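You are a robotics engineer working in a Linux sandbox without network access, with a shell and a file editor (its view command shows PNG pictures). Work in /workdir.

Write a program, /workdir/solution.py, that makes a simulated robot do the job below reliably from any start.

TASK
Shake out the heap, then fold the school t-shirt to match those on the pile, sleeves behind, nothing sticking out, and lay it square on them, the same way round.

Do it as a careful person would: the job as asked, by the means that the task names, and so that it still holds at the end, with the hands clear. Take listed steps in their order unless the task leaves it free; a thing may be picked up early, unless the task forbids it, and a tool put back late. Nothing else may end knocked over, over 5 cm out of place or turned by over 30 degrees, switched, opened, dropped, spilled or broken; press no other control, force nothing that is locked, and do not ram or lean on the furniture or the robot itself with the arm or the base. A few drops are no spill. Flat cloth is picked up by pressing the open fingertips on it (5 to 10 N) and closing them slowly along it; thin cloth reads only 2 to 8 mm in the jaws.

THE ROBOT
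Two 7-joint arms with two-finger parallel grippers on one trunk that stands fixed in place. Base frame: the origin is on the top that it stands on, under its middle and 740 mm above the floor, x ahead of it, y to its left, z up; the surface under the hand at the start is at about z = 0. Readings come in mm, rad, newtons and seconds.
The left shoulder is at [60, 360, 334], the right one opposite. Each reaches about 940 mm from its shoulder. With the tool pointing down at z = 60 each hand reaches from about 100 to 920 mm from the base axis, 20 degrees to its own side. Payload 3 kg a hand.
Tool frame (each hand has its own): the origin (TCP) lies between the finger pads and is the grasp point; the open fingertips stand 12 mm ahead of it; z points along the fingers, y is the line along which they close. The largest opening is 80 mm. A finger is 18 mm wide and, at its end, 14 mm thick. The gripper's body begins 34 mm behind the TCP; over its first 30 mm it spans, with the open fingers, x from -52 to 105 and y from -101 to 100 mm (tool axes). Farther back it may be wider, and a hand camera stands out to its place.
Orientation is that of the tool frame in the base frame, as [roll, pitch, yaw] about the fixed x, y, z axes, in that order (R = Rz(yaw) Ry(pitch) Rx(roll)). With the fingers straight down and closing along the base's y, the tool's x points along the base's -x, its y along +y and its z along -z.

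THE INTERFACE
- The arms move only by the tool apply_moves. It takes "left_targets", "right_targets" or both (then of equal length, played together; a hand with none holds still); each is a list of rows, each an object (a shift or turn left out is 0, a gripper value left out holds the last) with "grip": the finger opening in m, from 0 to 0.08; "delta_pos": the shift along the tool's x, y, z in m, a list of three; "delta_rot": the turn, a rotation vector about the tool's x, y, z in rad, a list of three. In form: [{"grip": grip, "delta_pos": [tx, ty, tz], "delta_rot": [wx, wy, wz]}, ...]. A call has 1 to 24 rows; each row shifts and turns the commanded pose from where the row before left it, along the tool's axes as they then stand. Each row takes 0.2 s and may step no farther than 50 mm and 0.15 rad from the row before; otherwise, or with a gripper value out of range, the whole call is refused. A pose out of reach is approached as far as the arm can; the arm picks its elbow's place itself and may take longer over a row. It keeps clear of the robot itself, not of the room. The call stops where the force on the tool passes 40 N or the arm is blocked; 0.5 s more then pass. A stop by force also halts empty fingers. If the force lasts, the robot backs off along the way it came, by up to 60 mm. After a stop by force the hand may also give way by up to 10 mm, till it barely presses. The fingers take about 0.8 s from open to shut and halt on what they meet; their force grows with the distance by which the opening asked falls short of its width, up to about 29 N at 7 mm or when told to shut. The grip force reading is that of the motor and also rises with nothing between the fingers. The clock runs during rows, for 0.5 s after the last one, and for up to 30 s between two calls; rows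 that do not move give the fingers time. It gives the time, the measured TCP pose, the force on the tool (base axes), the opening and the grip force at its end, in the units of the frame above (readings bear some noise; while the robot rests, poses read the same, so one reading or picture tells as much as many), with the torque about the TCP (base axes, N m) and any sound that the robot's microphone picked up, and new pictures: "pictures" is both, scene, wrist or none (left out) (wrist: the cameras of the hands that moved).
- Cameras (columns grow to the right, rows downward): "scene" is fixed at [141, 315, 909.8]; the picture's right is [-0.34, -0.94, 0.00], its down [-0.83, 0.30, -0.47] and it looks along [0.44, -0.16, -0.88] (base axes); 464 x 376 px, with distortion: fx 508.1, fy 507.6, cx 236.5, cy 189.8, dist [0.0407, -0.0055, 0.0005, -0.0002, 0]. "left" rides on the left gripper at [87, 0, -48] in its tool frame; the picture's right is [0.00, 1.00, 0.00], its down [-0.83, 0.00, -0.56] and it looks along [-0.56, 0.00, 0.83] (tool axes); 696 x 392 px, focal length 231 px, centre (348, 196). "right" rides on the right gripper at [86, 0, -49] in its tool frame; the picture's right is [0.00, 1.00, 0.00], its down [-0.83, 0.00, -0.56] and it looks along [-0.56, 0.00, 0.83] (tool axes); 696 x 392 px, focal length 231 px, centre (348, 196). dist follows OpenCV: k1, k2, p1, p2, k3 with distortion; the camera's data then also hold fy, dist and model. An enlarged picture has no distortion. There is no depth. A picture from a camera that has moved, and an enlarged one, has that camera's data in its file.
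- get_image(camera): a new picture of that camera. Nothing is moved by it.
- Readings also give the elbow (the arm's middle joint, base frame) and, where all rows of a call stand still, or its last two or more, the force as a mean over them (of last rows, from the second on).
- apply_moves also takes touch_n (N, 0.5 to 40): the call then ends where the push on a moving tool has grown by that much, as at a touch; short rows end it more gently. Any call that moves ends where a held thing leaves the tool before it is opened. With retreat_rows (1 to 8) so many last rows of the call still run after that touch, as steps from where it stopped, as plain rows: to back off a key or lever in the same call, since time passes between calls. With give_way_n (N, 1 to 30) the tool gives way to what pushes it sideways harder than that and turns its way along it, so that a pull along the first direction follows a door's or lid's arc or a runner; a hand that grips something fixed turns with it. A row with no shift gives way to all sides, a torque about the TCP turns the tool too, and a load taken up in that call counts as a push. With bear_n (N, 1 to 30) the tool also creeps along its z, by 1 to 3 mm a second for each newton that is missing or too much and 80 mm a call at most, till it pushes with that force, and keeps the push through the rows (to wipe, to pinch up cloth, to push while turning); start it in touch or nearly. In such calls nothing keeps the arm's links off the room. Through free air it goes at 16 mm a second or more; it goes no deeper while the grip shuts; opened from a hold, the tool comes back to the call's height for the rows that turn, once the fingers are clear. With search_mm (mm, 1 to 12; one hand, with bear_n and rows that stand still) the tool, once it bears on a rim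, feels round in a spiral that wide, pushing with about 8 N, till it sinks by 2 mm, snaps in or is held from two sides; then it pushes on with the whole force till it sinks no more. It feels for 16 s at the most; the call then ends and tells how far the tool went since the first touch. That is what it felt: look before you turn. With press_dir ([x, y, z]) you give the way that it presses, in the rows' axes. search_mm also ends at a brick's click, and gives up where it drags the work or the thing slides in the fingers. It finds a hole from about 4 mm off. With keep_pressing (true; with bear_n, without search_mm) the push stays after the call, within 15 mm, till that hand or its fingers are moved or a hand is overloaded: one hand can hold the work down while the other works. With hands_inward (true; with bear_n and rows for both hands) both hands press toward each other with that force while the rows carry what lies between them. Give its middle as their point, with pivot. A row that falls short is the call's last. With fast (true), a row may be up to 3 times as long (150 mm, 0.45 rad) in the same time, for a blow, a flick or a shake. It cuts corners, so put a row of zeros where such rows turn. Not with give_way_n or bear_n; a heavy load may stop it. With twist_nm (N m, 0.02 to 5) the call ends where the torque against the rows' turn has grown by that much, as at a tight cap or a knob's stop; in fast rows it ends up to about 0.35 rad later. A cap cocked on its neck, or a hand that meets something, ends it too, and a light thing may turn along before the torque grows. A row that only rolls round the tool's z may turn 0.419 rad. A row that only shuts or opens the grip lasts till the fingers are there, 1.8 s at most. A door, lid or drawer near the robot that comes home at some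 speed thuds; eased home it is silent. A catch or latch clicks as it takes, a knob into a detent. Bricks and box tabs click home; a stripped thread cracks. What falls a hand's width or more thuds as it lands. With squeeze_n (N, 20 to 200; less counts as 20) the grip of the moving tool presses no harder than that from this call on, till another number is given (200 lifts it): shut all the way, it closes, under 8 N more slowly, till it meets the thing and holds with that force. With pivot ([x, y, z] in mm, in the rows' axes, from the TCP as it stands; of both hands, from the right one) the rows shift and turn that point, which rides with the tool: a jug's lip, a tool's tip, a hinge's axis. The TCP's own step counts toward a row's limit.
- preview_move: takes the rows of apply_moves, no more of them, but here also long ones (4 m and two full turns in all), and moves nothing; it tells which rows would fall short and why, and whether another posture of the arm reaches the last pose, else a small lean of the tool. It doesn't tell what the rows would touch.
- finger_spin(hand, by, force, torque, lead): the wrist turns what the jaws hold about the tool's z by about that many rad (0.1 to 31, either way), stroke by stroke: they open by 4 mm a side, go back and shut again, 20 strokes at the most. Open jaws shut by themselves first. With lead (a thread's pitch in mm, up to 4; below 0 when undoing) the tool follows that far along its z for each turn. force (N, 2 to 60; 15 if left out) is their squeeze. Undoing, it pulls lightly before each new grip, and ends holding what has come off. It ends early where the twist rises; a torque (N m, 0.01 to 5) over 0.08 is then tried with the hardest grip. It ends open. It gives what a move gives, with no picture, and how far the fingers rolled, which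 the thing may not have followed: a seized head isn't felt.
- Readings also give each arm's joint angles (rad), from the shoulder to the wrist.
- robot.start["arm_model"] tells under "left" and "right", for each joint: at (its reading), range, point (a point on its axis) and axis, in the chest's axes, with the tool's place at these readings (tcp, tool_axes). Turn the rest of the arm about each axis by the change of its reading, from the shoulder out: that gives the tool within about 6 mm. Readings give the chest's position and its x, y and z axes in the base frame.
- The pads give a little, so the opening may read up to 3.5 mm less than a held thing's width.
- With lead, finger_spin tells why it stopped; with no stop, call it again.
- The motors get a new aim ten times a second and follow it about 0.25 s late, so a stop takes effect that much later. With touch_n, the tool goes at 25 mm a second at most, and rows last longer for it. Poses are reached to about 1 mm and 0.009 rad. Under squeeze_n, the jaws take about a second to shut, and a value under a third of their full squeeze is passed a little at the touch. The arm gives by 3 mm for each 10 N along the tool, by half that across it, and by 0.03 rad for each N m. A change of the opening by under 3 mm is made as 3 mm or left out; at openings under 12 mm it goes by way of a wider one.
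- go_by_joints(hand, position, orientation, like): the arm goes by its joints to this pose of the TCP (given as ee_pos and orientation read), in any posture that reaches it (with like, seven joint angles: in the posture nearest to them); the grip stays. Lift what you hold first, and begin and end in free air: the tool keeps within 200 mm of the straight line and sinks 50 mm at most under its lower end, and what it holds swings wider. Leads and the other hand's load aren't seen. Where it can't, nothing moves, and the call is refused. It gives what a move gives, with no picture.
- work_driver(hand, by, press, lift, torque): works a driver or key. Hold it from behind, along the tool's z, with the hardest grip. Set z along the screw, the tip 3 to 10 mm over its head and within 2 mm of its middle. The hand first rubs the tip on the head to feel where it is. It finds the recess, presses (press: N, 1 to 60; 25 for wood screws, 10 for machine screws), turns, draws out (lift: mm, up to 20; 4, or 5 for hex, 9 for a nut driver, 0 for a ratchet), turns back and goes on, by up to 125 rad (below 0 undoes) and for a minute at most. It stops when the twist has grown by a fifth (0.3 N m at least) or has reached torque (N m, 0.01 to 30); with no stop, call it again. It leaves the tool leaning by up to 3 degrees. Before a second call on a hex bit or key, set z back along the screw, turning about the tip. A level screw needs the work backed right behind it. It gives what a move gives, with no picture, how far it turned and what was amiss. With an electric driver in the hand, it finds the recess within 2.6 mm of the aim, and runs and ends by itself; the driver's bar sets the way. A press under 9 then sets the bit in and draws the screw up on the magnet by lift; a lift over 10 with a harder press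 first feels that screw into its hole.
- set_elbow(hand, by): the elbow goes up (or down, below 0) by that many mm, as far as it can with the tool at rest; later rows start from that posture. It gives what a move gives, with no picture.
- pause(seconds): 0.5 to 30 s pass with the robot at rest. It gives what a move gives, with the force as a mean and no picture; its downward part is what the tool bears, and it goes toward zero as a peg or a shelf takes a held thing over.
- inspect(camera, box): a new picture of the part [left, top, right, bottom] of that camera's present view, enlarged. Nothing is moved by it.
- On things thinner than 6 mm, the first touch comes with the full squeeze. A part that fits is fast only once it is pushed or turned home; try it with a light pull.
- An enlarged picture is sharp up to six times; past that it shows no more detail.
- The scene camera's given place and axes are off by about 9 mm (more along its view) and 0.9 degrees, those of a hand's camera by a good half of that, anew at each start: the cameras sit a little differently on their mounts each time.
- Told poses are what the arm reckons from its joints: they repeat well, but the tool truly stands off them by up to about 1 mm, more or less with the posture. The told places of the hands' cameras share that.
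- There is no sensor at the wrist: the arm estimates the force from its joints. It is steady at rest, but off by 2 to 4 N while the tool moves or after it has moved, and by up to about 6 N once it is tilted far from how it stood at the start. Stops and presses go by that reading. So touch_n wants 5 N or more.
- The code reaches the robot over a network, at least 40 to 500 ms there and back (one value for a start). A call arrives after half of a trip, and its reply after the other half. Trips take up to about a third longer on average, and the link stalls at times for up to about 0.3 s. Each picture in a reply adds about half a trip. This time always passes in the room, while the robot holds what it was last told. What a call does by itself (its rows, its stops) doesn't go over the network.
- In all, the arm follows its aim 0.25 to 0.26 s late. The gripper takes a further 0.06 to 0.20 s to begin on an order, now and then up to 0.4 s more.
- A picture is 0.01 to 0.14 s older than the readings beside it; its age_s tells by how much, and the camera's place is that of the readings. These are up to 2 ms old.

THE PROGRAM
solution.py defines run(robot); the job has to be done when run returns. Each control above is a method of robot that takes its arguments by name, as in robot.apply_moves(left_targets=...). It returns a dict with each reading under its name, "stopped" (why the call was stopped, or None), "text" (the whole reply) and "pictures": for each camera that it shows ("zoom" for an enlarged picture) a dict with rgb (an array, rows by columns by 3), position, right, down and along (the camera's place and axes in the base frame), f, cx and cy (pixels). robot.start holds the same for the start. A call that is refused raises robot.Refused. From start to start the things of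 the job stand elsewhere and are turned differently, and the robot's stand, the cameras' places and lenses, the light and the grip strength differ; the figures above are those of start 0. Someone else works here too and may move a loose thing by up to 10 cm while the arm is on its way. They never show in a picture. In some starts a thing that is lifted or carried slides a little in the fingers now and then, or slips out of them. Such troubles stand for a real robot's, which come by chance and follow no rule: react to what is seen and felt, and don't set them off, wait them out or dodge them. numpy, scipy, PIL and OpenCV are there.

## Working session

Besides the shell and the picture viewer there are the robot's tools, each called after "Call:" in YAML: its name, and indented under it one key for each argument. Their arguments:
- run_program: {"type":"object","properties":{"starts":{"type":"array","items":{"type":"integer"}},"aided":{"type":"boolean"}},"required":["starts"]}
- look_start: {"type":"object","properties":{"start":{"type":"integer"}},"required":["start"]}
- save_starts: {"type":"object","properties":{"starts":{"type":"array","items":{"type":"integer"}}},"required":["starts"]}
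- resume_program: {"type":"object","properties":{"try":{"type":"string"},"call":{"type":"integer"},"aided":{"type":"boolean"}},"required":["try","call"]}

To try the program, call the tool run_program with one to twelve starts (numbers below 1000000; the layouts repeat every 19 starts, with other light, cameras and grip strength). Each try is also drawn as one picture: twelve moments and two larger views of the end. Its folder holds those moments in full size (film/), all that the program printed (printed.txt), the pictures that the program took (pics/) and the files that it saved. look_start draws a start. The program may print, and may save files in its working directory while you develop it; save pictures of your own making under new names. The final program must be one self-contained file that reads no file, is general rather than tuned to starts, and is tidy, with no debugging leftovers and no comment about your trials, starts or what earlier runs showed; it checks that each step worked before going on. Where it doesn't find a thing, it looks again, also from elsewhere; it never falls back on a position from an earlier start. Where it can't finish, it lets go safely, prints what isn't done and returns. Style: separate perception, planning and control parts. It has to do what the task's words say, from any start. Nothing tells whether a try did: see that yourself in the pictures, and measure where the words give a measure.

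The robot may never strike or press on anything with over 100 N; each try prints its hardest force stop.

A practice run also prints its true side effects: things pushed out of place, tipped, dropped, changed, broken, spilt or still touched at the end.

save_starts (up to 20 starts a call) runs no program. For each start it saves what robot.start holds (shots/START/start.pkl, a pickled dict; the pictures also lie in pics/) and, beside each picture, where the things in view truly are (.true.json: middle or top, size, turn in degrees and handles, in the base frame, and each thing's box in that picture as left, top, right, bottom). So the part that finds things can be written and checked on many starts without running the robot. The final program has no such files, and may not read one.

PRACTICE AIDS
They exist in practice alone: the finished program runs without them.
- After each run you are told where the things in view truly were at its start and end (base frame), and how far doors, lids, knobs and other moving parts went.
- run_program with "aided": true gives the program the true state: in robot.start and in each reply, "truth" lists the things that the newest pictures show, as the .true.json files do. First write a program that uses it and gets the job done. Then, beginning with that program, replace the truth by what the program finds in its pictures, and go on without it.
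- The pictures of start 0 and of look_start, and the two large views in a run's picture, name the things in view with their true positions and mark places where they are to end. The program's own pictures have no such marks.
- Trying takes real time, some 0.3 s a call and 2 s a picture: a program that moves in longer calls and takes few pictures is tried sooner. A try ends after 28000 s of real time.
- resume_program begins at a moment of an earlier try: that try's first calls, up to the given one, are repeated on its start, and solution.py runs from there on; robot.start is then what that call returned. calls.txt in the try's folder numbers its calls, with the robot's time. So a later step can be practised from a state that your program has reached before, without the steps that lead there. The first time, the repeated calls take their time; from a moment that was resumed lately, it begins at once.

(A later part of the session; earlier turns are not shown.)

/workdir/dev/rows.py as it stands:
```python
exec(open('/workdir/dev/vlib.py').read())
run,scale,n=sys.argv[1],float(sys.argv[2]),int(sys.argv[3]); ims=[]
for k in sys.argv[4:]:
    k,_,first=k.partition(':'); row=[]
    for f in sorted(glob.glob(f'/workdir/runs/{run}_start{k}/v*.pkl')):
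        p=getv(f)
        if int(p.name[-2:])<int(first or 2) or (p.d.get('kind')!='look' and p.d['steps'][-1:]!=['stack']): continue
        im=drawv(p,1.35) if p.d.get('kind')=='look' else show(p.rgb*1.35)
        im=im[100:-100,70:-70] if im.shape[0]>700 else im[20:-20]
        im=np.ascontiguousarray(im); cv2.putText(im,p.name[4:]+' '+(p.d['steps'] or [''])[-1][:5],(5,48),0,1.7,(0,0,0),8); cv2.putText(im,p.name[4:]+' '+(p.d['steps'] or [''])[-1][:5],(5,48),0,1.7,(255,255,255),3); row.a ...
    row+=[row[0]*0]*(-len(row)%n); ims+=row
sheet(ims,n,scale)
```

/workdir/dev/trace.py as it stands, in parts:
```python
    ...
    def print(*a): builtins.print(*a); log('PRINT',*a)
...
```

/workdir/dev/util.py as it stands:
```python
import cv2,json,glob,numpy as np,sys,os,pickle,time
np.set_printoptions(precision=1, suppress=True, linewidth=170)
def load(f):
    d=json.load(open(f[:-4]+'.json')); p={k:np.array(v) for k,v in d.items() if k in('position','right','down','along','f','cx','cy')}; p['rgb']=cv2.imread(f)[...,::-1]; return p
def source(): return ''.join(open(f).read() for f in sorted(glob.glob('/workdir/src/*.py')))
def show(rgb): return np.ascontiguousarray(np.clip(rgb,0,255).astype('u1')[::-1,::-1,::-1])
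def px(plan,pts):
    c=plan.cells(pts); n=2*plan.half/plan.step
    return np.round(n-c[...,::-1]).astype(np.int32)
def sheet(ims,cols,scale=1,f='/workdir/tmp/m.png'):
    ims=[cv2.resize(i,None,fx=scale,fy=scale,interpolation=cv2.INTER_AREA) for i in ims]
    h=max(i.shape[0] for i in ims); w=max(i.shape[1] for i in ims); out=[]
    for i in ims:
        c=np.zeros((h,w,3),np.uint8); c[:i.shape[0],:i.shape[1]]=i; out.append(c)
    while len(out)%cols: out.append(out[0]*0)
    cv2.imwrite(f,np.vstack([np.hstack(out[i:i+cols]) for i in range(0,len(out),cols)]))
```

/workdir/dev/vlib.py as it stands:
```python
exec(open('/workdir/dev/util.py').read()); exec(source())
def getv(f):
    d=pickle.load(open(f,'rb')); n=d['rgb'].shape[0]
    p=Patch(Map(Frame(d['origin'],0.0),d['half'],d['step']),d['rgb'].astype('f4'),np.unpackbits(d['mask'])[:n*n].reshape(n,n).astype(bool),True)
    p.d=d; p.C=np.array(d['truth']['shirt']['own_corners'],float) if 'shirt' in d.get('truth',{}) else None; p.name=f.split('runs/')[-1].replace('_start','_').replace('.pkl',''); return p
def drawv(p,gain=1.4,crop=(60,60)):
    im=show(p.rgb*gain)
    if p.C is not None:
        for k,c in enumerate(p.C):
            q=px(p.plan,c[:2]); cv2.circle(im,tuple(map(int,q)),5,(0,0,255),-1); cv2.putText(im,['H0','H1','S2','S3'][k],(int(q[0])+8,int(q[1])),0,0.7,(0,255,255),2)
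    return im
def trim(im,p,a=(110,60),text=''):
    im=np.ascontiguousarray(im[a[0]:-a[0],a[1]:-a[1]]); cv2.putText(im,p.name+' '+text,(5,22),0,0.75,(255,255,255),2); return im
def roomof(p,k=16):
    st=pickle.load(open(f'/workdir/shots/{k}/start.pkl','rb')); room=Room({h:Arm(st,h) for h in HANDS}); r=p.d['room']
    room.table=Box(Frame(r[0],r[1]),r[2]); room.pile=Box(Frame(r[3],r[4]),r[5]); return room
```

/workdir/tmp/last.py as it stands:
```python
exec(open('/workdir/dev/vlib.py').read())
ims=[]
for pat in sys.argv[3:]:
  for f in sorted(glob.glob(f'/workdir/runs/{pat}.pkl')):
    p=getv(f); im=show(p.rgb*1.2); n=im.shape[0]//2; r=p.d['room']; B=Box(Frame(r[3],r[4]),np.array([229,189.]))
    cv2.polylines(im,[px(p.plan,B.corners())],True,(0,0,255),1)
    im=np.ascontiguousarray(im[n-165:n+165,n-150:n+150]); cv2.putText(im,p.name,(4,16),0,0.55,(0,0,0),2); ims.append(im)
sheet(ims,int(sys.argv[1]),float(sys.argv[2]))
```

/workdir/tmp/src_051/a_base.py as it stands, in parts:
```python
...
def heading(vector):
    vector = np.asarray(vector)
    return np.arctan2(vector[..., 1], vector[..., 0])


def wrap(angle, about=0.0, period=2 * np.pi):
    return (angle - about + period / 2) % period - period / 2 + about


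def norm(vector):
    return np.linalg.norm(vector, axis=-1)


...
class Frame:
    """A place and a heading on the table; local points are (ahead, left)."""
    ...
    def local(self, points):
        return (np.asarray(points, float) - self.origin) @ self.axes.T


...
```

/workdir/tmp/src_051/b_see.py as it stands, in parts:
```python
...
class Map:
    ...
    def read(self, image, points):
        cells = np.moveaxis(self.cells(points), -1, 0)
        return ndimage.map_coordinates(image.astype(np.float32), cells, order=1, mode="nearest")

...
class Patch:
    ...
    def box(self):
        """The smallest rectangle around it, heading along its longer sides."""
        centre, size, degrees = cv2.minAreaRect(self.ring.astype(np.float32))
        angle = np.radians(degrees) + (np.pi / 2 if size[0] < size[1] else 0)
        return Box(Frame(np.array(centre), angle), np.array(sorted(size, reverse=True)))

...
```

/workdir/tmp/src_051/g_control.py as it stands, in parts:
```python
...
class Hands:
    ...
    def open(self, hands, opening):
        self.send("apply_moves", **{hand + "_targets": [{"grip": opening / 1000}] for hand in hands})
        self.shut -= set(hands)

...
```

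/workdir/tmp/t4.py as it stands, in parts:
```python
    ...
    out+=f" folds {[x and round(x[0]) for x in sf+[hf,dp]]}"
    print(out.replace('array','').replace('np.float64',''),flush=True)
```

View /workdir/tmp/m.png

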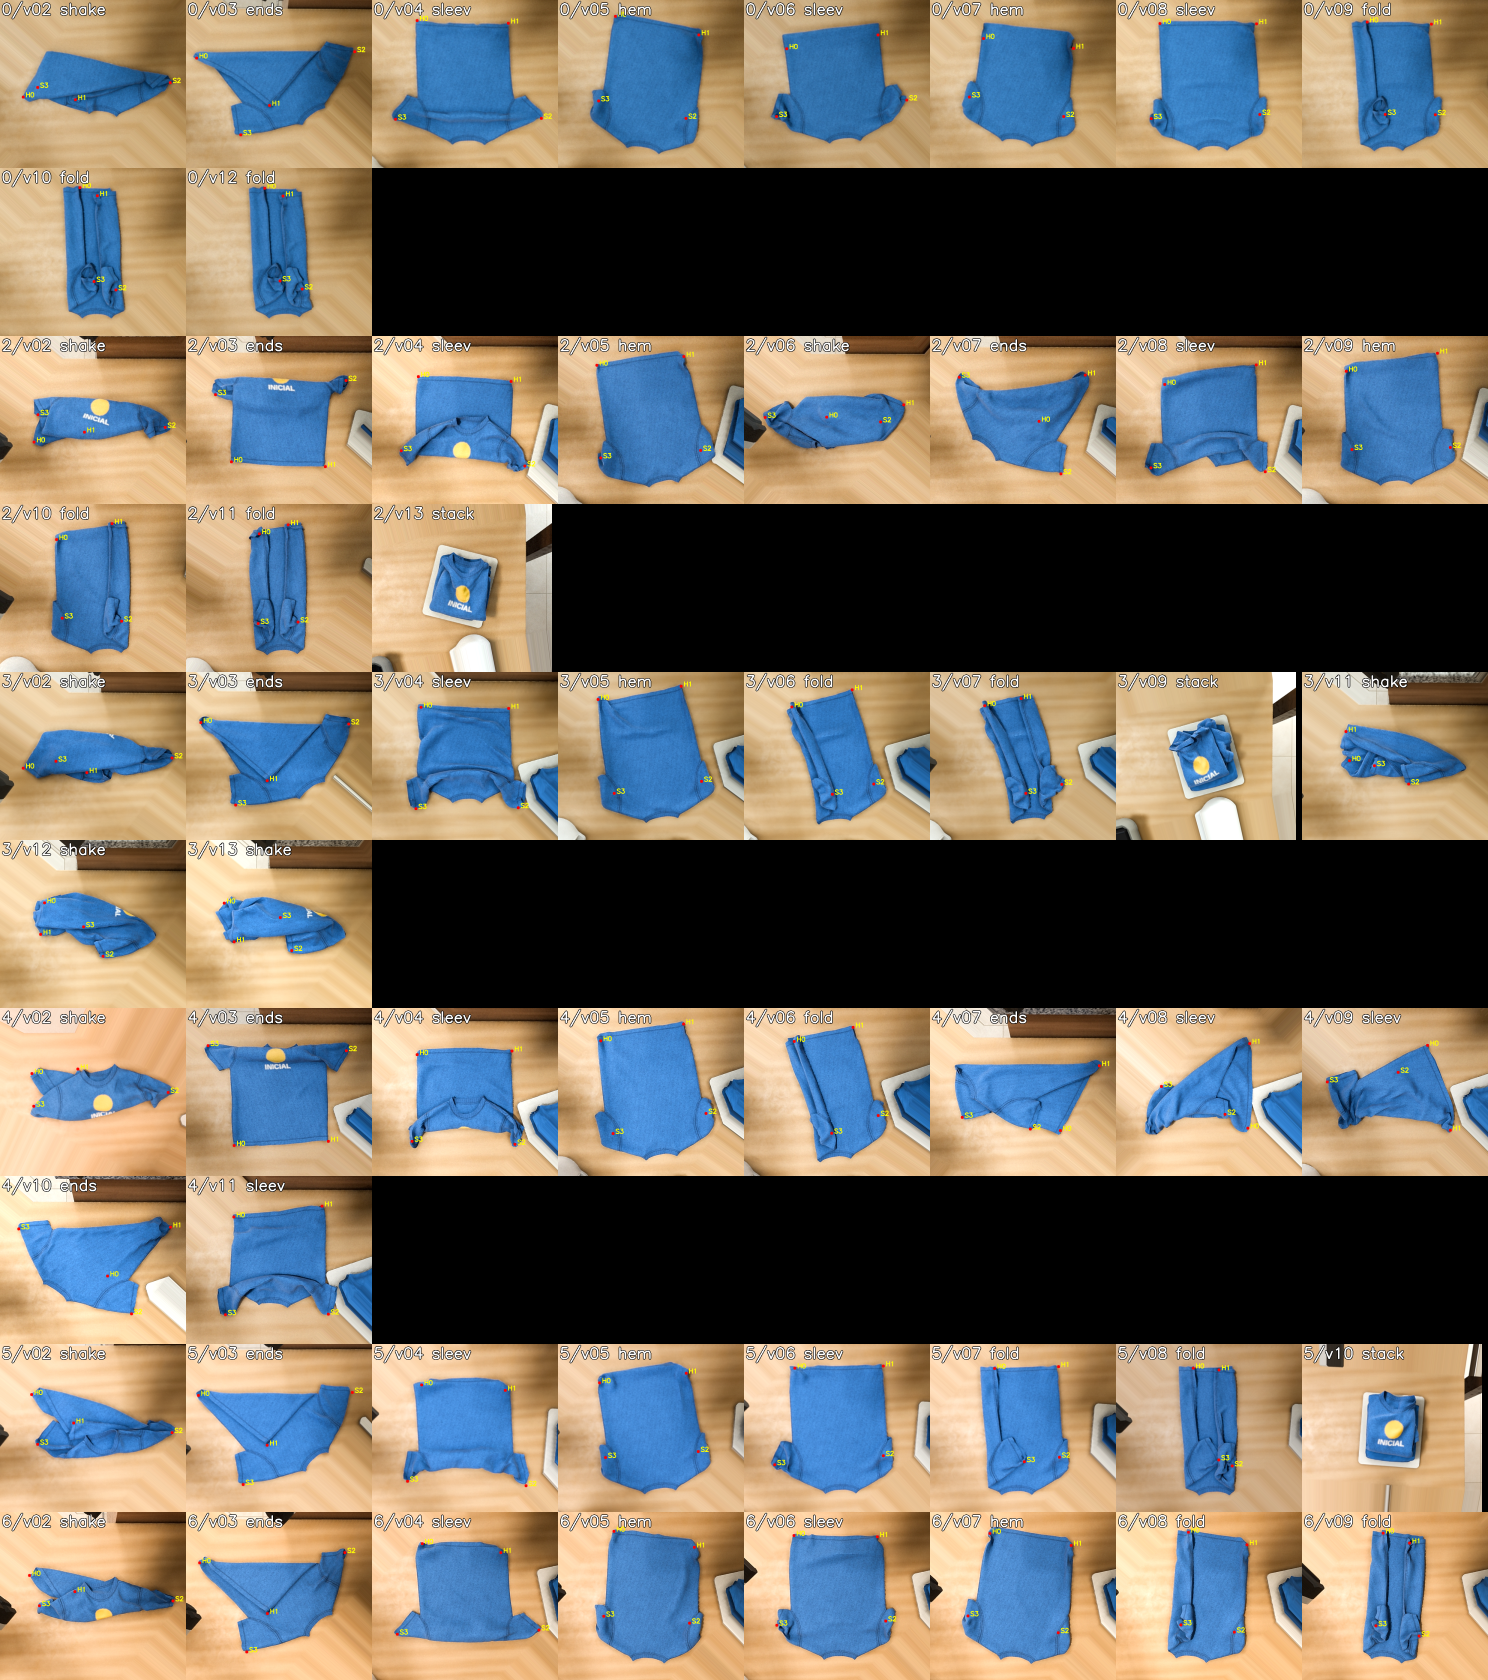

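```bash
cd /workdir; python3 dev/rows.py 051 0.3 8 8 10 12 14 16 17; cp tmp/m.png tmp/m1.png; python3 tmp/last.py 3 1.6 051_start2/v13 051_start3/v09 051_start5/v10 051_start8/v15 051_start12/v09; ls runs/051_start8/*.pkl | tail -1; ls runs/051_start12/*.pkl | tail -1
```

```text
runs/051_start8/v15.pkl
runs/051_start12/v09.pkl
```

View /workdir/tmp/m1.png

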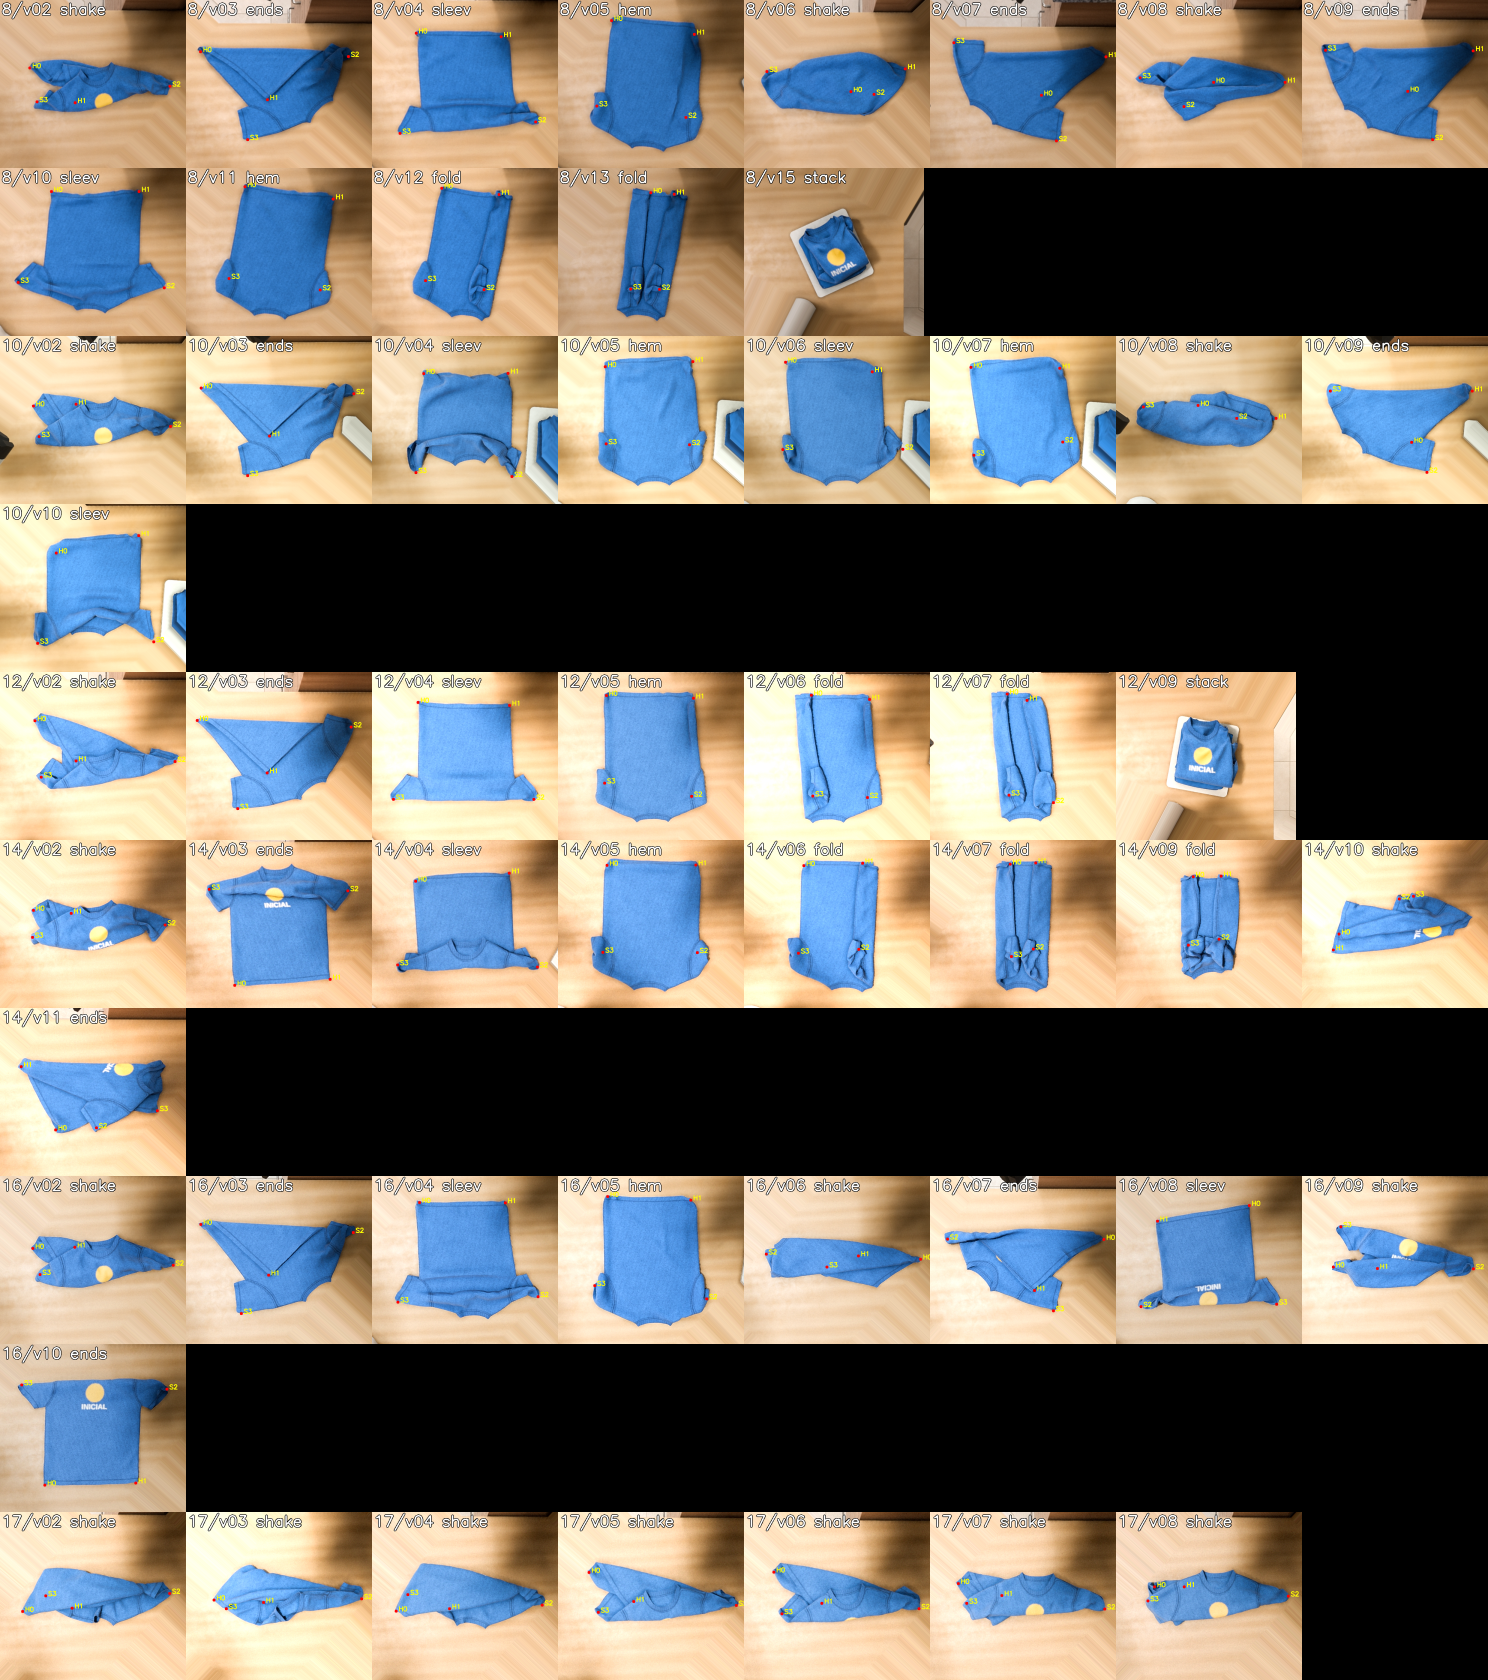

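View /workdir/tmp/m.png

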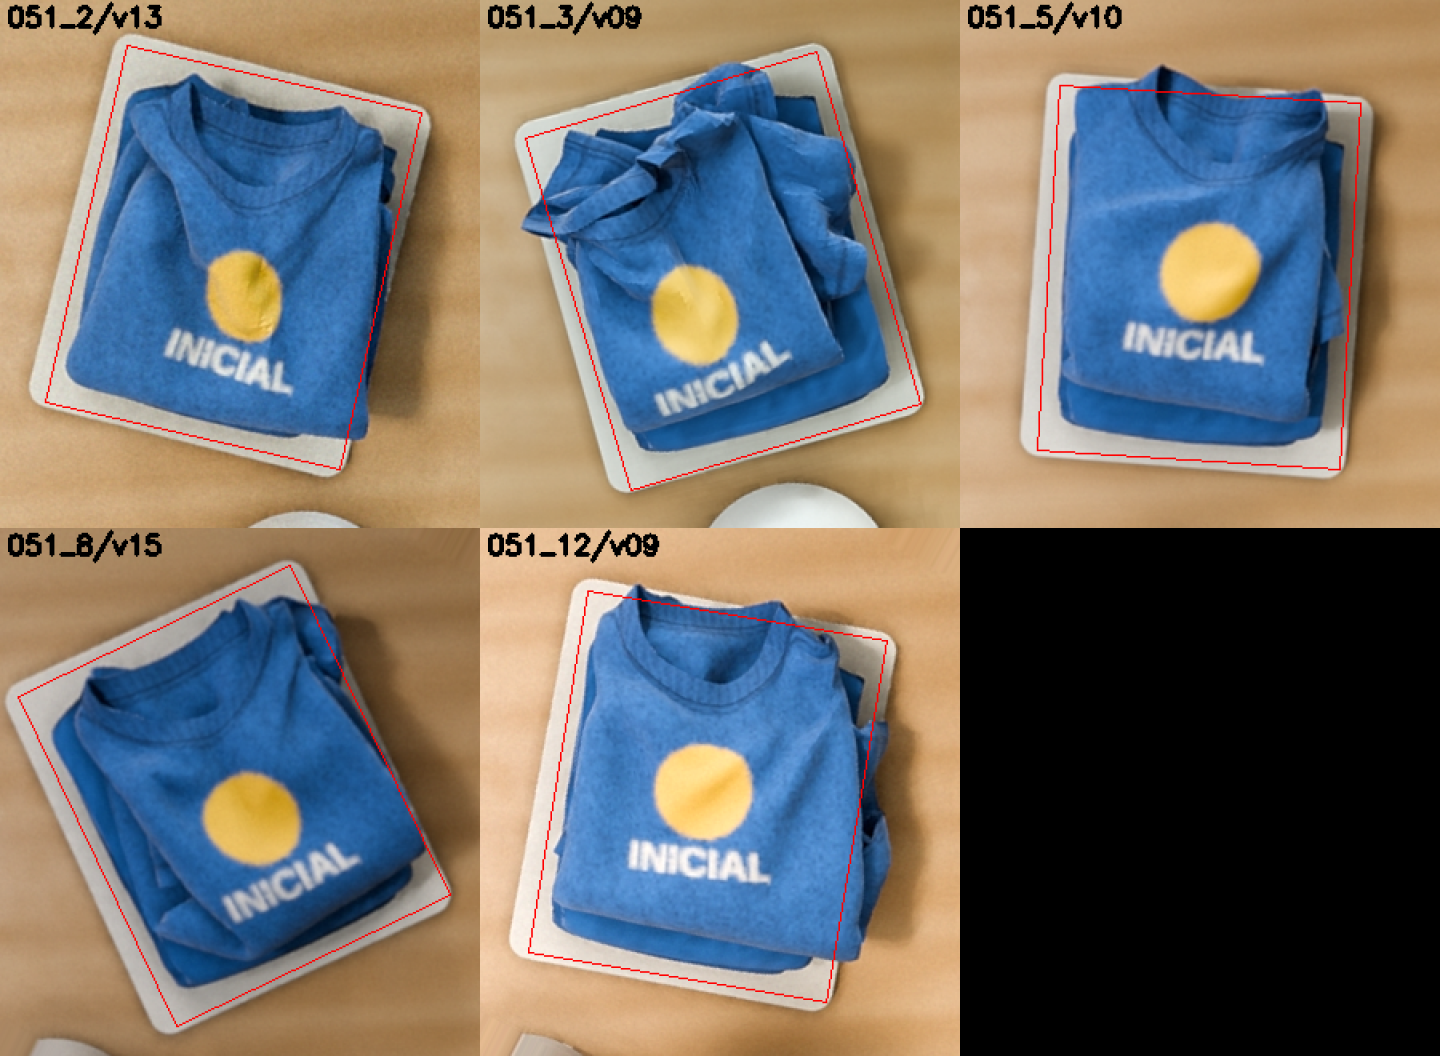

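```bash
cd /workdir; cat > tmp/fin.py <<'E'
exec(open('/workdir/dev/vlib.py').read())
import sys
for pat in sys.argv[1:]:
  for f in sorted(glob.glob(f'/workdir/runs/{pat}/v*.pkl')):
    d=pickle.load(open(f,'rb'))
    if d['kind']!='look_at_pile' or d['steps'][-1:]!=['stack'] or 'shirt' not in d['truth']: continue
    t=d['truth']; s=t['shirt']; P=t.get('folded school t-shirt top'); F=Frame(np.array(P['centre'][:2]),np.radians(P['yaw']+90))
    C=F.local(np.array(s['corners'])[:,:2]); sides=np.diff(C[[0,1,2]],axis=0); L=norm(sides); k=np.abs(sides[:,0]).argmax()
    print(f[14:-4],'size %.0f x %.0f'%(L[k],L[1-k]),'mid',C.mean(0).round(),'ang %.0f'%np.degrees(wrap(heading(sides[k]),0,np.pi)),'top',s['top_z'],'open',s['lies_open'],'neck',F.local(s['neck'][:2]).round(),s['neck'][2],'own',F.local(np.array(s['own_corners'])[:,:2]).round().tolist(),'pile err',F.local(d['room'][3]).round(),round(np.degrees(d['room'][4]-F.angle),1))
E
python3 tmp/fin.py '05*'; for k in 0 2 3 5 6 8 12 14; do echo == $k; grep -E "LINE|realign|plan_lift|bear_n|PREVIEW|PRINT" runs/051_start$k/log.txt | tail -13 | cut -c1-260 | sed 's/array//g; s/np.float64//g' | grep -v LINE; done
```

```text
051_start12/v09 size 177 x 196 mid [ -2. -13.] ang -1 top 91.0 open 0.26 neck [114.  17.] 59.0 own [[93.0, 10.0], [60.0, -103.0], [-20.0, -39.0], [-42.0, 73.0]] pile err [-1.  2.] -0.4
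051_start2/v13 size 173 x 151 mid [-9. -3.] ang -1 top 101.0 open 0.24 neck [83. -2.] 66.0 own [[88.0, 23.0], [82.0, -51.0], [-46.0, -60.0], [-12.0, 47.0]] pile err [-4.  3.] 0.1
051_start3/v09 size 190 x 127 mid [15. 12.] ang 1 top 120.0 open 0.22 neck [50. 54.] 97.0 own [[106.0, 73.0], [112.0, -52.0], [33.0, -97.0], [-56.0, 59.0]] pile err [-1. -0.] -0.3
051_start5/v10 size 184 x 141 mid [17.  4.] ang 1 top 103.0 open 0.22 neck [109. -12.] 64.0 own [[124.0, 32.0], [88.0, -25.0], [-19.0, -87.0], [14.0, -17.0]] pile err [1. 2.] 0.6
051_start8/v15 size 168 x 152 mid [  8. -18.] ang -5 top 100.0 open 0.23 neck [92. -4.] 72.0 own [[91.0, -10.0], [97.0, -59.0], [-15.0, -66.0], [-28.0, 58.0]] pile err [-2. -1.] -0.2
== 0
#121 apply ['bear_n'] t=307/1199 l:[ 588 -118   15] F[-1 -2  6] w3.2 q r:[ 256 -150   15] F[ 0 -2  4] w3.5 q 
   realign 0.0s (([617.9,  13.2]), (0.04), 433, ([90.4, 89.1, 89.4, 89.2, 89.2, 89.3, 88.4, 90.5, 92.1, 90.1]), ([82.8, 84.2, 87.7, 90.8, 91.5, 91. , 89.4, 89.9, 91.2, 94.1]))
   plan_lift 0.0s (15, {'left': ([230.5,  69.7,  18. ,  -1.5,   0. ,   0. ]), 'right': ([228.2, -76.2,  18. ,   1.6,   0. ,   0. ])}, (388.9007853213137))
#134 apply ['bear_n'] t=337/1321 l:[230  70  17] F[-3  0  3] w0.0 q r:[229 -76  19] F[0 0 3] w2.2 q 
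#139 apply ['bear_n'] t=345/1366 l:[240  70  18] F[-1  0  2] w1.6 q r:[236 -75  21] F[-1 -2  2] w2.6 q 
PRINT Looking again: stopped in row 3 (left hand): the held thing left the tool; the commanded pose is now the measured one
   realign 0.0s (([617.4,  15.6]), (0.05), 428, ([88.1, 87.7, 88.6, 88.9, 89.6, 89.9, 89.3, 91.5, 91.9, 88.4]), ([84.9, 85.7, 89.1, 90.6, 91.5, 91.1, 89.3, 89.9, 91.9, 96.3]))
   plan_lift 0.0s (14, {'left': ([231.6,  65.7,  18. ,  -1.5,   0. ,   0. ]), 'right': ([232.7, -79. ,  18. ,   1.6,   0. ,   0. ])}, (385.9224436557296))
#152 apply ['bear_n'] t=374/1452 l:[232  66  16] F[0 0 5] w1.9 q r:[232 -79  19] F[ 0 -3  3] w2.2 q 
#157 apply ['bear_n'] t=387/1512 l:[240  65  18] F[-2 -1  4] w2.9 q r:[242 -78  16] F[ 0 -4  6] w2.6 q 
PRINT Looking again: a hand fell short of its way
PRINT Not done: the shirt is not folded
== 2
   plan_lift 0.1s (-2, {'left': ([177.1, 121.1,  18. ,  -1.5,   0.1,   0. ]), 'right': ([197.6, -25.7,  18. ,   1.9,  -0.1,   0.1])}, (379.51980996640043))
   realign 0.0s (([564.8,  77.7]), (0.06), 418, ([153.2, 156.5, 157.8, 158.9, 158.8, 159.4, 175.6, 178.8, 182.9, 134.1]), ([157.9, 157.2, 157.7, 158.5, 158.6, 159.4, 195.2, 191.1, 196.9, 138.9]))
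#124 apply ['bear_n'] t=277/1101 l:[ 238 -113   15] F[-1 -5  7] w4.3 q r:[552 -57  15] F[-3  0  6] w3.8 q 
   realign 0.0s (([569.1,  73.1]), (0.03), 420, ([152.6, 157.5, 158.7, 159. , 158.2, 157.6, 171.9, 174. , 177.9, 140.1]), ([82.8, 85.7, 87. , 87.3, 87. , 85.8, 84.5, 82.2, 78.9, 74.6]))
#135 apply ['bear_n'] t=308/1213 l:[524 205  16] F[-1 -1  5] w2.4 q r:[220 216  15] F[-2  3  4] w3.4 q 
   realign 0.0s (([569.2,  79.8]), (0.03), 421, ([87.2, 86.5, 91.8, 94.7, 93.5, 90.7, 86.9, 86.5, 86.6, 83.9]), ([88.3, 91.6, 92.7, 93.1, 92.8, 91.4, 89.1, 87.8, 84.5, 80.2]))
   plan_lift 0.1s (-19, {'left': ([186.8, 135.8,  18. ,  -1.5,   0.2,   0.1]), 'right': ([183.2,   1.6,  18. ,   1.6,  -0.2,   0.1])}, (384.3717242544406))
#147 apply ['bear_n'] t=329/1299 l:[187 137  19] F[ 2 -2  2] w1.9 q r:[184   4  18] F[-4  0  4] w2.9 q 
#152 apply ['bear_n'] t=336/1346 l:[196 138  18] F[ 0 -3  4] w2.6 q 
   PREVIEW True {'left': [230.07, -217.16, 276.38, -1.79, 0.42, -0.74], 'right': [200.49, -346.16, 276.38, 1.34, 0.81, 0.27]}
PRINT Done: the shirt lies folded on the pile.
== 3
#83 apply ['bear_n'] t=175/733 l:[546 -33  15] F[ 0 -2  5] w2.8 q r:[ 237 -139   18] F[-2 -3  5] w3.8 q 
   realign 0.0s (([537.8,  80.4]), (0.31), 420, ([ 93.7,  93.1,  95.6,  84.3,  82.8,  84.7,  87.1,  91.5,  98.3, 107.7]), ([87.7, 89.5, 90.2, 91. , 89.6, 84.8, 85.7, 96. , 92.7, 39. ]))
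   plan_lift 0.0s (2, {'left': ([157.2,  55.1,  18. ,  -1.3,   0. ,   0. ]), 'right': ([215. , -67. ,  18. ,   1.9,   0. ,   0. ])}, (361.2324175894098))
#95 apply ['bear_n'] t=198/802 l:[158  55  19] F[-1  0  5] w1.8 q r:[215 -68  19] F[-1 -4  3] w4.0 q 
#100 apply ['bear_n'] t=204/853 l:[166  58  16] F[-1 -1  6] w4.2 q 
   PREVIEW True {'left': [163.22, -249.9, 254.92, -1.28, -0.35, -0.81], 'right': [201.26, -376.95, 254.92, 1.86, 0.82, -0.25]}
PRINT Beginning anew: something sticks out, print off centre
#113 apply ['bear_n'] t=234/1037 r:[ 335 -258   78] F[ 3 -3  0] w3.0 q 
#128 apply ['bear_n'] t=265/1190 r:[ 458 -115   16] F[-1 -3  6] w4.0 q 
#142 apply ['bear_n'] t=299/1368 r:[ 450 -134   16] F[ 1 -5  8] w4.2 q 
#154 apply ['bear_n'] t=327/1489 l:[513 253  16] F[2 2 6] w2.8 q r:[ 445 -126   16] F[ 1 -6  5] w4.2 q 
PRINT Not done: the shirt is not folded and on the pile
== 5
   plan_lift 0.0s (14, {'left': ([225.2,  67. ,  18. ,  -1.5,   0. ,   0. ]), 'right': ([227.7, -81. ,  18. ,   1.6,   0. ,   0. ])}, (381.13967329533466))
   realign 0.0s (([606.7,   8.9]), (0.05), 424, ([152. , 155.6, 157.4, 157. , 157.1, 157.3, 207.8, 228.2, 194.1, 132.9]), ([154.6, 155.2, 156.8, 156.8, 156.7, 157.5, 173.3, 172. , 170.2, 134.5]))
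#90 apply ['bear_n'] t=217/911 l:[580 136  14] F[2 1 6] w2.2 q r:[292 197  15] F[-1  0  7] w2.9 q 
   realign 0.0s (([606.6,  14.2]), (0.06), 424, ([100. , 100.1, 100.7, 100.2,  98.8,  97.3,  95.4,  96. ,  99.2,  98.6]), ([155.1, 155.4, 157.2, 157.1, 156.6, 157. , 174.5, 172.5, 170.6, 137.3]))
#99 apply ['bear_n'] t=240/982 l:[ 590 -121   15] F[-1 -3  8] w2.4 q r:[ 278 -152   17] F[ 0 -1  4] w4.8 q 
   realign 0.0s (([607.7,  16.7]), (0.04), 425, ([93.7, 93.2, 93.7, 93.2, 91.6, 89.7, 86.9, 86.7, 88.8, 86.6]), ([91.6, 93.9, 93.8, 93.1, 91.6, 92.1, 87.5, 84.5, 81.5, 77.3]))
   plan_lift 0.0s (12, {'left': ([228.7,  73.7,  18. ,  -1.5,   0. ,   0. ]), 'right': ([217.6, -60.8,  18. ,   1.6,   0. ,   0. ])}, (384.65659477756464))
#111 apply ['bear_n'] t=271/1094 l:[229  74  16] F[-2  0  5] w3.5 q r:[218 -61  19] F[ 0 -1  4] w2.9 q 
   PREVIEW True {'left': [245.94, -303.17, 273.01, -1.63, -0.47, -0.16], 'right': [238.11, -436.86, 273.01, 1.51, 0.07, 0.19]}
PRINT Done: the shirt lies folded on the pile.
== 6
   realign 0.0s (([596. , -44.1]), (-0.09), 428, ([92.6, 91.8, 88.1, 90.4, 90.1, 90. , 89.1, 91.3, 92.8, 91.4]), ([83.5, 85.4, 88.8, 90.5, 90.6, 90. , 88.8, 90.1, 95.9, 84.7]))
   plan_lift 0.0s (12, {'left': ([220.4,  62.1,  18. ,  -1.7,   0. ,   0. ]), 'right': ([203.5, -77.4,  18. ,   1.5,   0. ,   0. ])}, (385.7448786937601))
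#123 apply ['bear_n'] t=277/1064 l:[221  62  16] F[-3  0  6] w4.0 q r:[204 -77  18] F[-1  2  3] w4.0 q 
PRINT Looking again: a hand fell short of its way
PRINT Beginning anew: the shirt is not folded
#133 apply ['bear_n'] t=312/1248 r:[ 402 -348   74] F[0 0 0] w0.0 q 
#138 apply ['bear_n'] t=319/1257 r:[ 394 -350   73] F[ 1  0 -1] w0.0 q 
PRINT Looking again: no cloth between the fingers
#143 apply ['bear_n'] t=327/1271 r:[ 358 -425   70] F[0 0 0] w0.0 q 
#148 apply ['bear_n'] t=334/1285 r:[ 351 -427   71] F[-1  1  0] w0.0 q 
PRINT Looking again: no cloth between the fingers
PRINT Looking again: the shirt lies out of reach
PRINT Not done: the shirt is not folded and on the pile
== 8
   realign 0.0s (([574.3, -43.1]), (-0.17), 425, ([150.9, 154.7, 155.2, 154.7, 154.6, 154.9, 168. , 182. , 189.7, 162.9]), ([85.1, 86. , 86.7, 87.3, 87.5, 85.2, 83.6, 82.7, 82.4, 81.1]))
#165 apply ['bear_n'] t=384/1484 l:[572  88  15] F[-1  2  6] w2.4 q r:[253 177  15] F[1 1 6] w3.5 q 
   realign 0.0s (([575.4, -35.5]), (-0.15), 425, ([89.7, 90.8, 89.5, 88.7, 88. , 85.8, 82.1, 82.1, 81.8, 83.3]), ([90.4, 89.7, 89.1, 89.1, 88.3, 85.8, 83.2, 81.5, 79.9, 78.5]))
   plan_lift 0.0s (7, {'left': ([204.7,  89.8,  18. ,  -1.7,   0. ,   0. ]), 'right': ([185. , -42.7,  18. ,   1.4,   0. ,   0. ])}, (385.14595535364674))
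#177 apply ['bear_n'] t=413/1553 l:[205  90  17] F[-2  1  4] w2.7 q r:[185 -42  16] F[-1  1  2] w3.0 q 
#182 apply ['bear_n'] t=420/1584 l:[214  88  20] F[0 0 2] w2.4 q 
   PREVIEW False {'left': [182.79, -469.69, 274.41, -1.12, -0.49, -0.74], 'right': [240.89, -590.11, 274.41, 2.02, 0.28, -0.81]}
   PREVIEW False {'left': [200.8, -461.0, 294.41, -1.12, -0.72, -0.68], 'right': [258.9, -581.42, 294.41, 2.02, 0.43, -0.76]}
   PREVIEW False {'left': [200.8, -461.0, 294.41, -1.12, -0.41, -0.51], 'right': [258.9, -581.42, 294.41, 2.02, 0.26, -0.55]}
   PREVIEW False {'left': [200.8, -461.0, 294.41, -1.12, -0.47, -0.75], 'right': [258.9, -581.42, 294.41, 2.02, 0.33, -0.79]}
   PREVIEW True {'left': [223.32, -450.14, 319.41, -1.12, -0.7, -0.7], 'right': [281.42, -570.55, 319.41, 2.02, 0.49, -0.72]}
PRINT Done: the shirt lies folded on the pile.
== 12
   plan_lift 0.0s (13, {'left': ([209.1,  37.3,  18. ,  -1.6,   0. ,   0. ]), 'right': ([ 210.2, -110.7,   18. ,    1.6,    0. ,    0. ])}, (386.4401859494019))
   realign 0.0s (([594.9, -26.3]), (0.05), 429, ([149.6, 151.7, 151.8, 152.8, 154.9, 157.1, 185.8, 188.3, 193.6, 149.3]), ([146.9, 150.6, 153. , 153.1, 154.5, 157.3, 162.5, 169.2, 171.2, 168.9]))
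#78 apply ['bear_n'] t=170/677 l:[569  97  15] F[-2  1  8] w2.4 q r:[243 124  15] F[2 1 6] w2.8 q 
   realign 0.0s (([592.6, -21.7]), (0.09), 426, ([94.8, 94.2, 95.6, 97. , 96.4, 94.9, 95.3, 96.1, 96.2, 95.6]), ([148.5, 152.3, 153.5, 152.4, 152.6, 153.6, 153.8, 161.6, 162.1, 161.7]))
#89 apply ['bear_n'] t=198/753 l:[ 238 -192   16] F[ 0 -2  6] w4.0 q r:[ 572 -156   15] F[ 1 -2  7] w3.2 q 
   realign 0.0s (([593.9, -17. ]), (0.1), 430, ([87.7, 88.7, 90.6, 92.6, 92.3, 91. , 91.6, 92.6, 93.3, 92.5]), ([76.3, 88.5, 91.2, 92.4, 92.8, 91.9, 90.9, 90.6, 92.8, 76.2]))
   plan_lift 0.0s (-1, {'left': ([198.9,  18.6,  18. ,  -1.7,   0. ,   0. ]), 'right': ([ 212.3, -114.7,   18. ,    1.7,    0. ,    0. ])}, (389.4791714891871))
#103 apply ['bear_n'] t=230/841 l:[200  18  16] F[-2  0  7] w2.8 q r:[ 214 -115   18] F[0 0 4] w4.0 q 
#108 apply ['bear_n'] t=237/888 l:[207  16  16] F[-1  1  6] w3.6 q 
   PREVIEW True {'left': [212.72, -399.96, 274.44, -2.01, 0.07, -0.88], 'right': [190.81, -532.24, 274.44, 1.41, 0.69, -0.51]}
PRINT Done: the shirt lies folded on the pile.
== 14
   realign 0.0s (([614.2,  23.8]), (-0.02), 432, ([155.7, 161. , 161. , 160.1, 160.1, 160.9, 200.2, 196.4, 192.9, 160. ]), ([93.2, 92.8, 91.2, 90.1, 88.4, 87.7, 86.1, 85.4, 86. , 86.9]))
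#85 apply ['bear_n'] t=194/756 l:[591 161  15] F[0 2 7] w2.4 q r:[272 199  15] F[-2  2  6] w3.8 q 
   realign 0.0s (([613.9,  28.5]), (-0.02), 431, ([90. , 89.8, 92.6, 91.9, 91.2, 89.4, 87.3, 86.9, 86.2, 85.6]), ([91.9, 92.8, 92.5, 91.2, 90.5, 89.6, 88. , 86.1, 85.9, 87. ]))
   plan_lift 0.0s (12, {'left': ([226.3, 103.1,  18. ,  -1.6,   0. ,   0. ]), 'right': ([219.3, -32.9,  18. ,   1.6,   0. ,   0. ])}, (391.19429191268716))
#97 apply ['bear_n'] t=218/833 l:[227 103  18] F[-1  0  3] w1.9 q r:[221 -33  16] F[-1  0  6] w3.8 q 
#102 apply ['bear_n'] t=227/889 l:[235 103  20] F[-2  1  4] w2.7 q 
PRINT Looking again: the arms can't reach down onto the pile
   realign 0.0s (([613.8,  22.7]), (-0.01), 425, ([ 0. ,  0. , 96.3, 94. , 94.7, 93.4, 94.1, 93.8, 94.4, 86.3]), ([ 0. ,  0. , 94.1, 97. , 97.3, 96.6, 93.9, 89.5, 83.5, 79.6]))
#118 apply ['bear_n'] t=273/1077 l:[215  76  14] F[-4  1  7] w3.0 q 
#131 apply ['bear_n'] t=304/1213 l:[321 163  15] F[0 1 4] w3.0 q r:[ 416 -255   17] F[ 2 -4  6] w2.9 q 
#144 apply ['bear_n'] t=333/1344 l:[362 105  15] F[-2  1  6] w3.1 q r:[ 553 -215   17] F[ 3 -2  5] w2.9 q 
PRINT Not done: the shirt is not folded and on the pile
```

```bash
cd /workdir; cat > tmp/t16.py <<'E'
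exec(open('/workdir/dev/vlib.py').read())
import sys
ims=[]
for pat in sys.argv[1:]:
    p=getv(f'/workdir/runs/{pat}.pkl'); s=p.d['truth']['shirt']; C=np.array(s['corners'])
    print(pat,norm(np.diff(C[[0,1,2,3,0],:2],axis=0)).round(),p.box().size,s['top_z'],s['lies_open'],C[:,2])
    im=show(p.rgb*1.2); cv2.polylines(im,[px(p.plan,C[:,:2])],True,(0,0,255),1)
    for q in s['own_corners']+[s['neck']]: cv2.circle(im,tuple(map(int,px(p.plan,np.array(q[:2])))),3,(0,255,255),-1)
    n=im.shape[0]//2; ims.append(np.ascontiguousarray(im[n-260:n+260,n-260:n+260]))
sheet(ims,3,1.0)
E
python3 tmp/t16.py 051_start0/v08 051_start0/v10 051_start16/v10 051_start2/v13 051_start5/v10 051_start12/v09
```

```text
051_start0/v08 [367. 322. 343. 356.] [428.9 388.8] 29.0 0.91 [ 9.  2.  2. 12.]
051_start0/v10 [403. 175. 409. 185.] [443.3 187. ] 38.0 0.52 [12.  7. 12. 10.]
051_start16/v10 [341. 470. 343. 305.] [497.2 349.9] 30.0 0.83 [21.  6.  6. 12.]
051_start2/v13 [151. 173. 188. 191.] [208.7 191. ] 101.0 0.24 [71. 73. 67. 64.]
051_start5/v10 [141. 184. 148. 196.] [232.2 175.9] 103.0 0.22 [81. 48. 71. 70.]
051_start12/v09 [196. 177. 195. 156.] [229.9 206. ] 91.0 0.26 [28. 66. 61. 56.]
```

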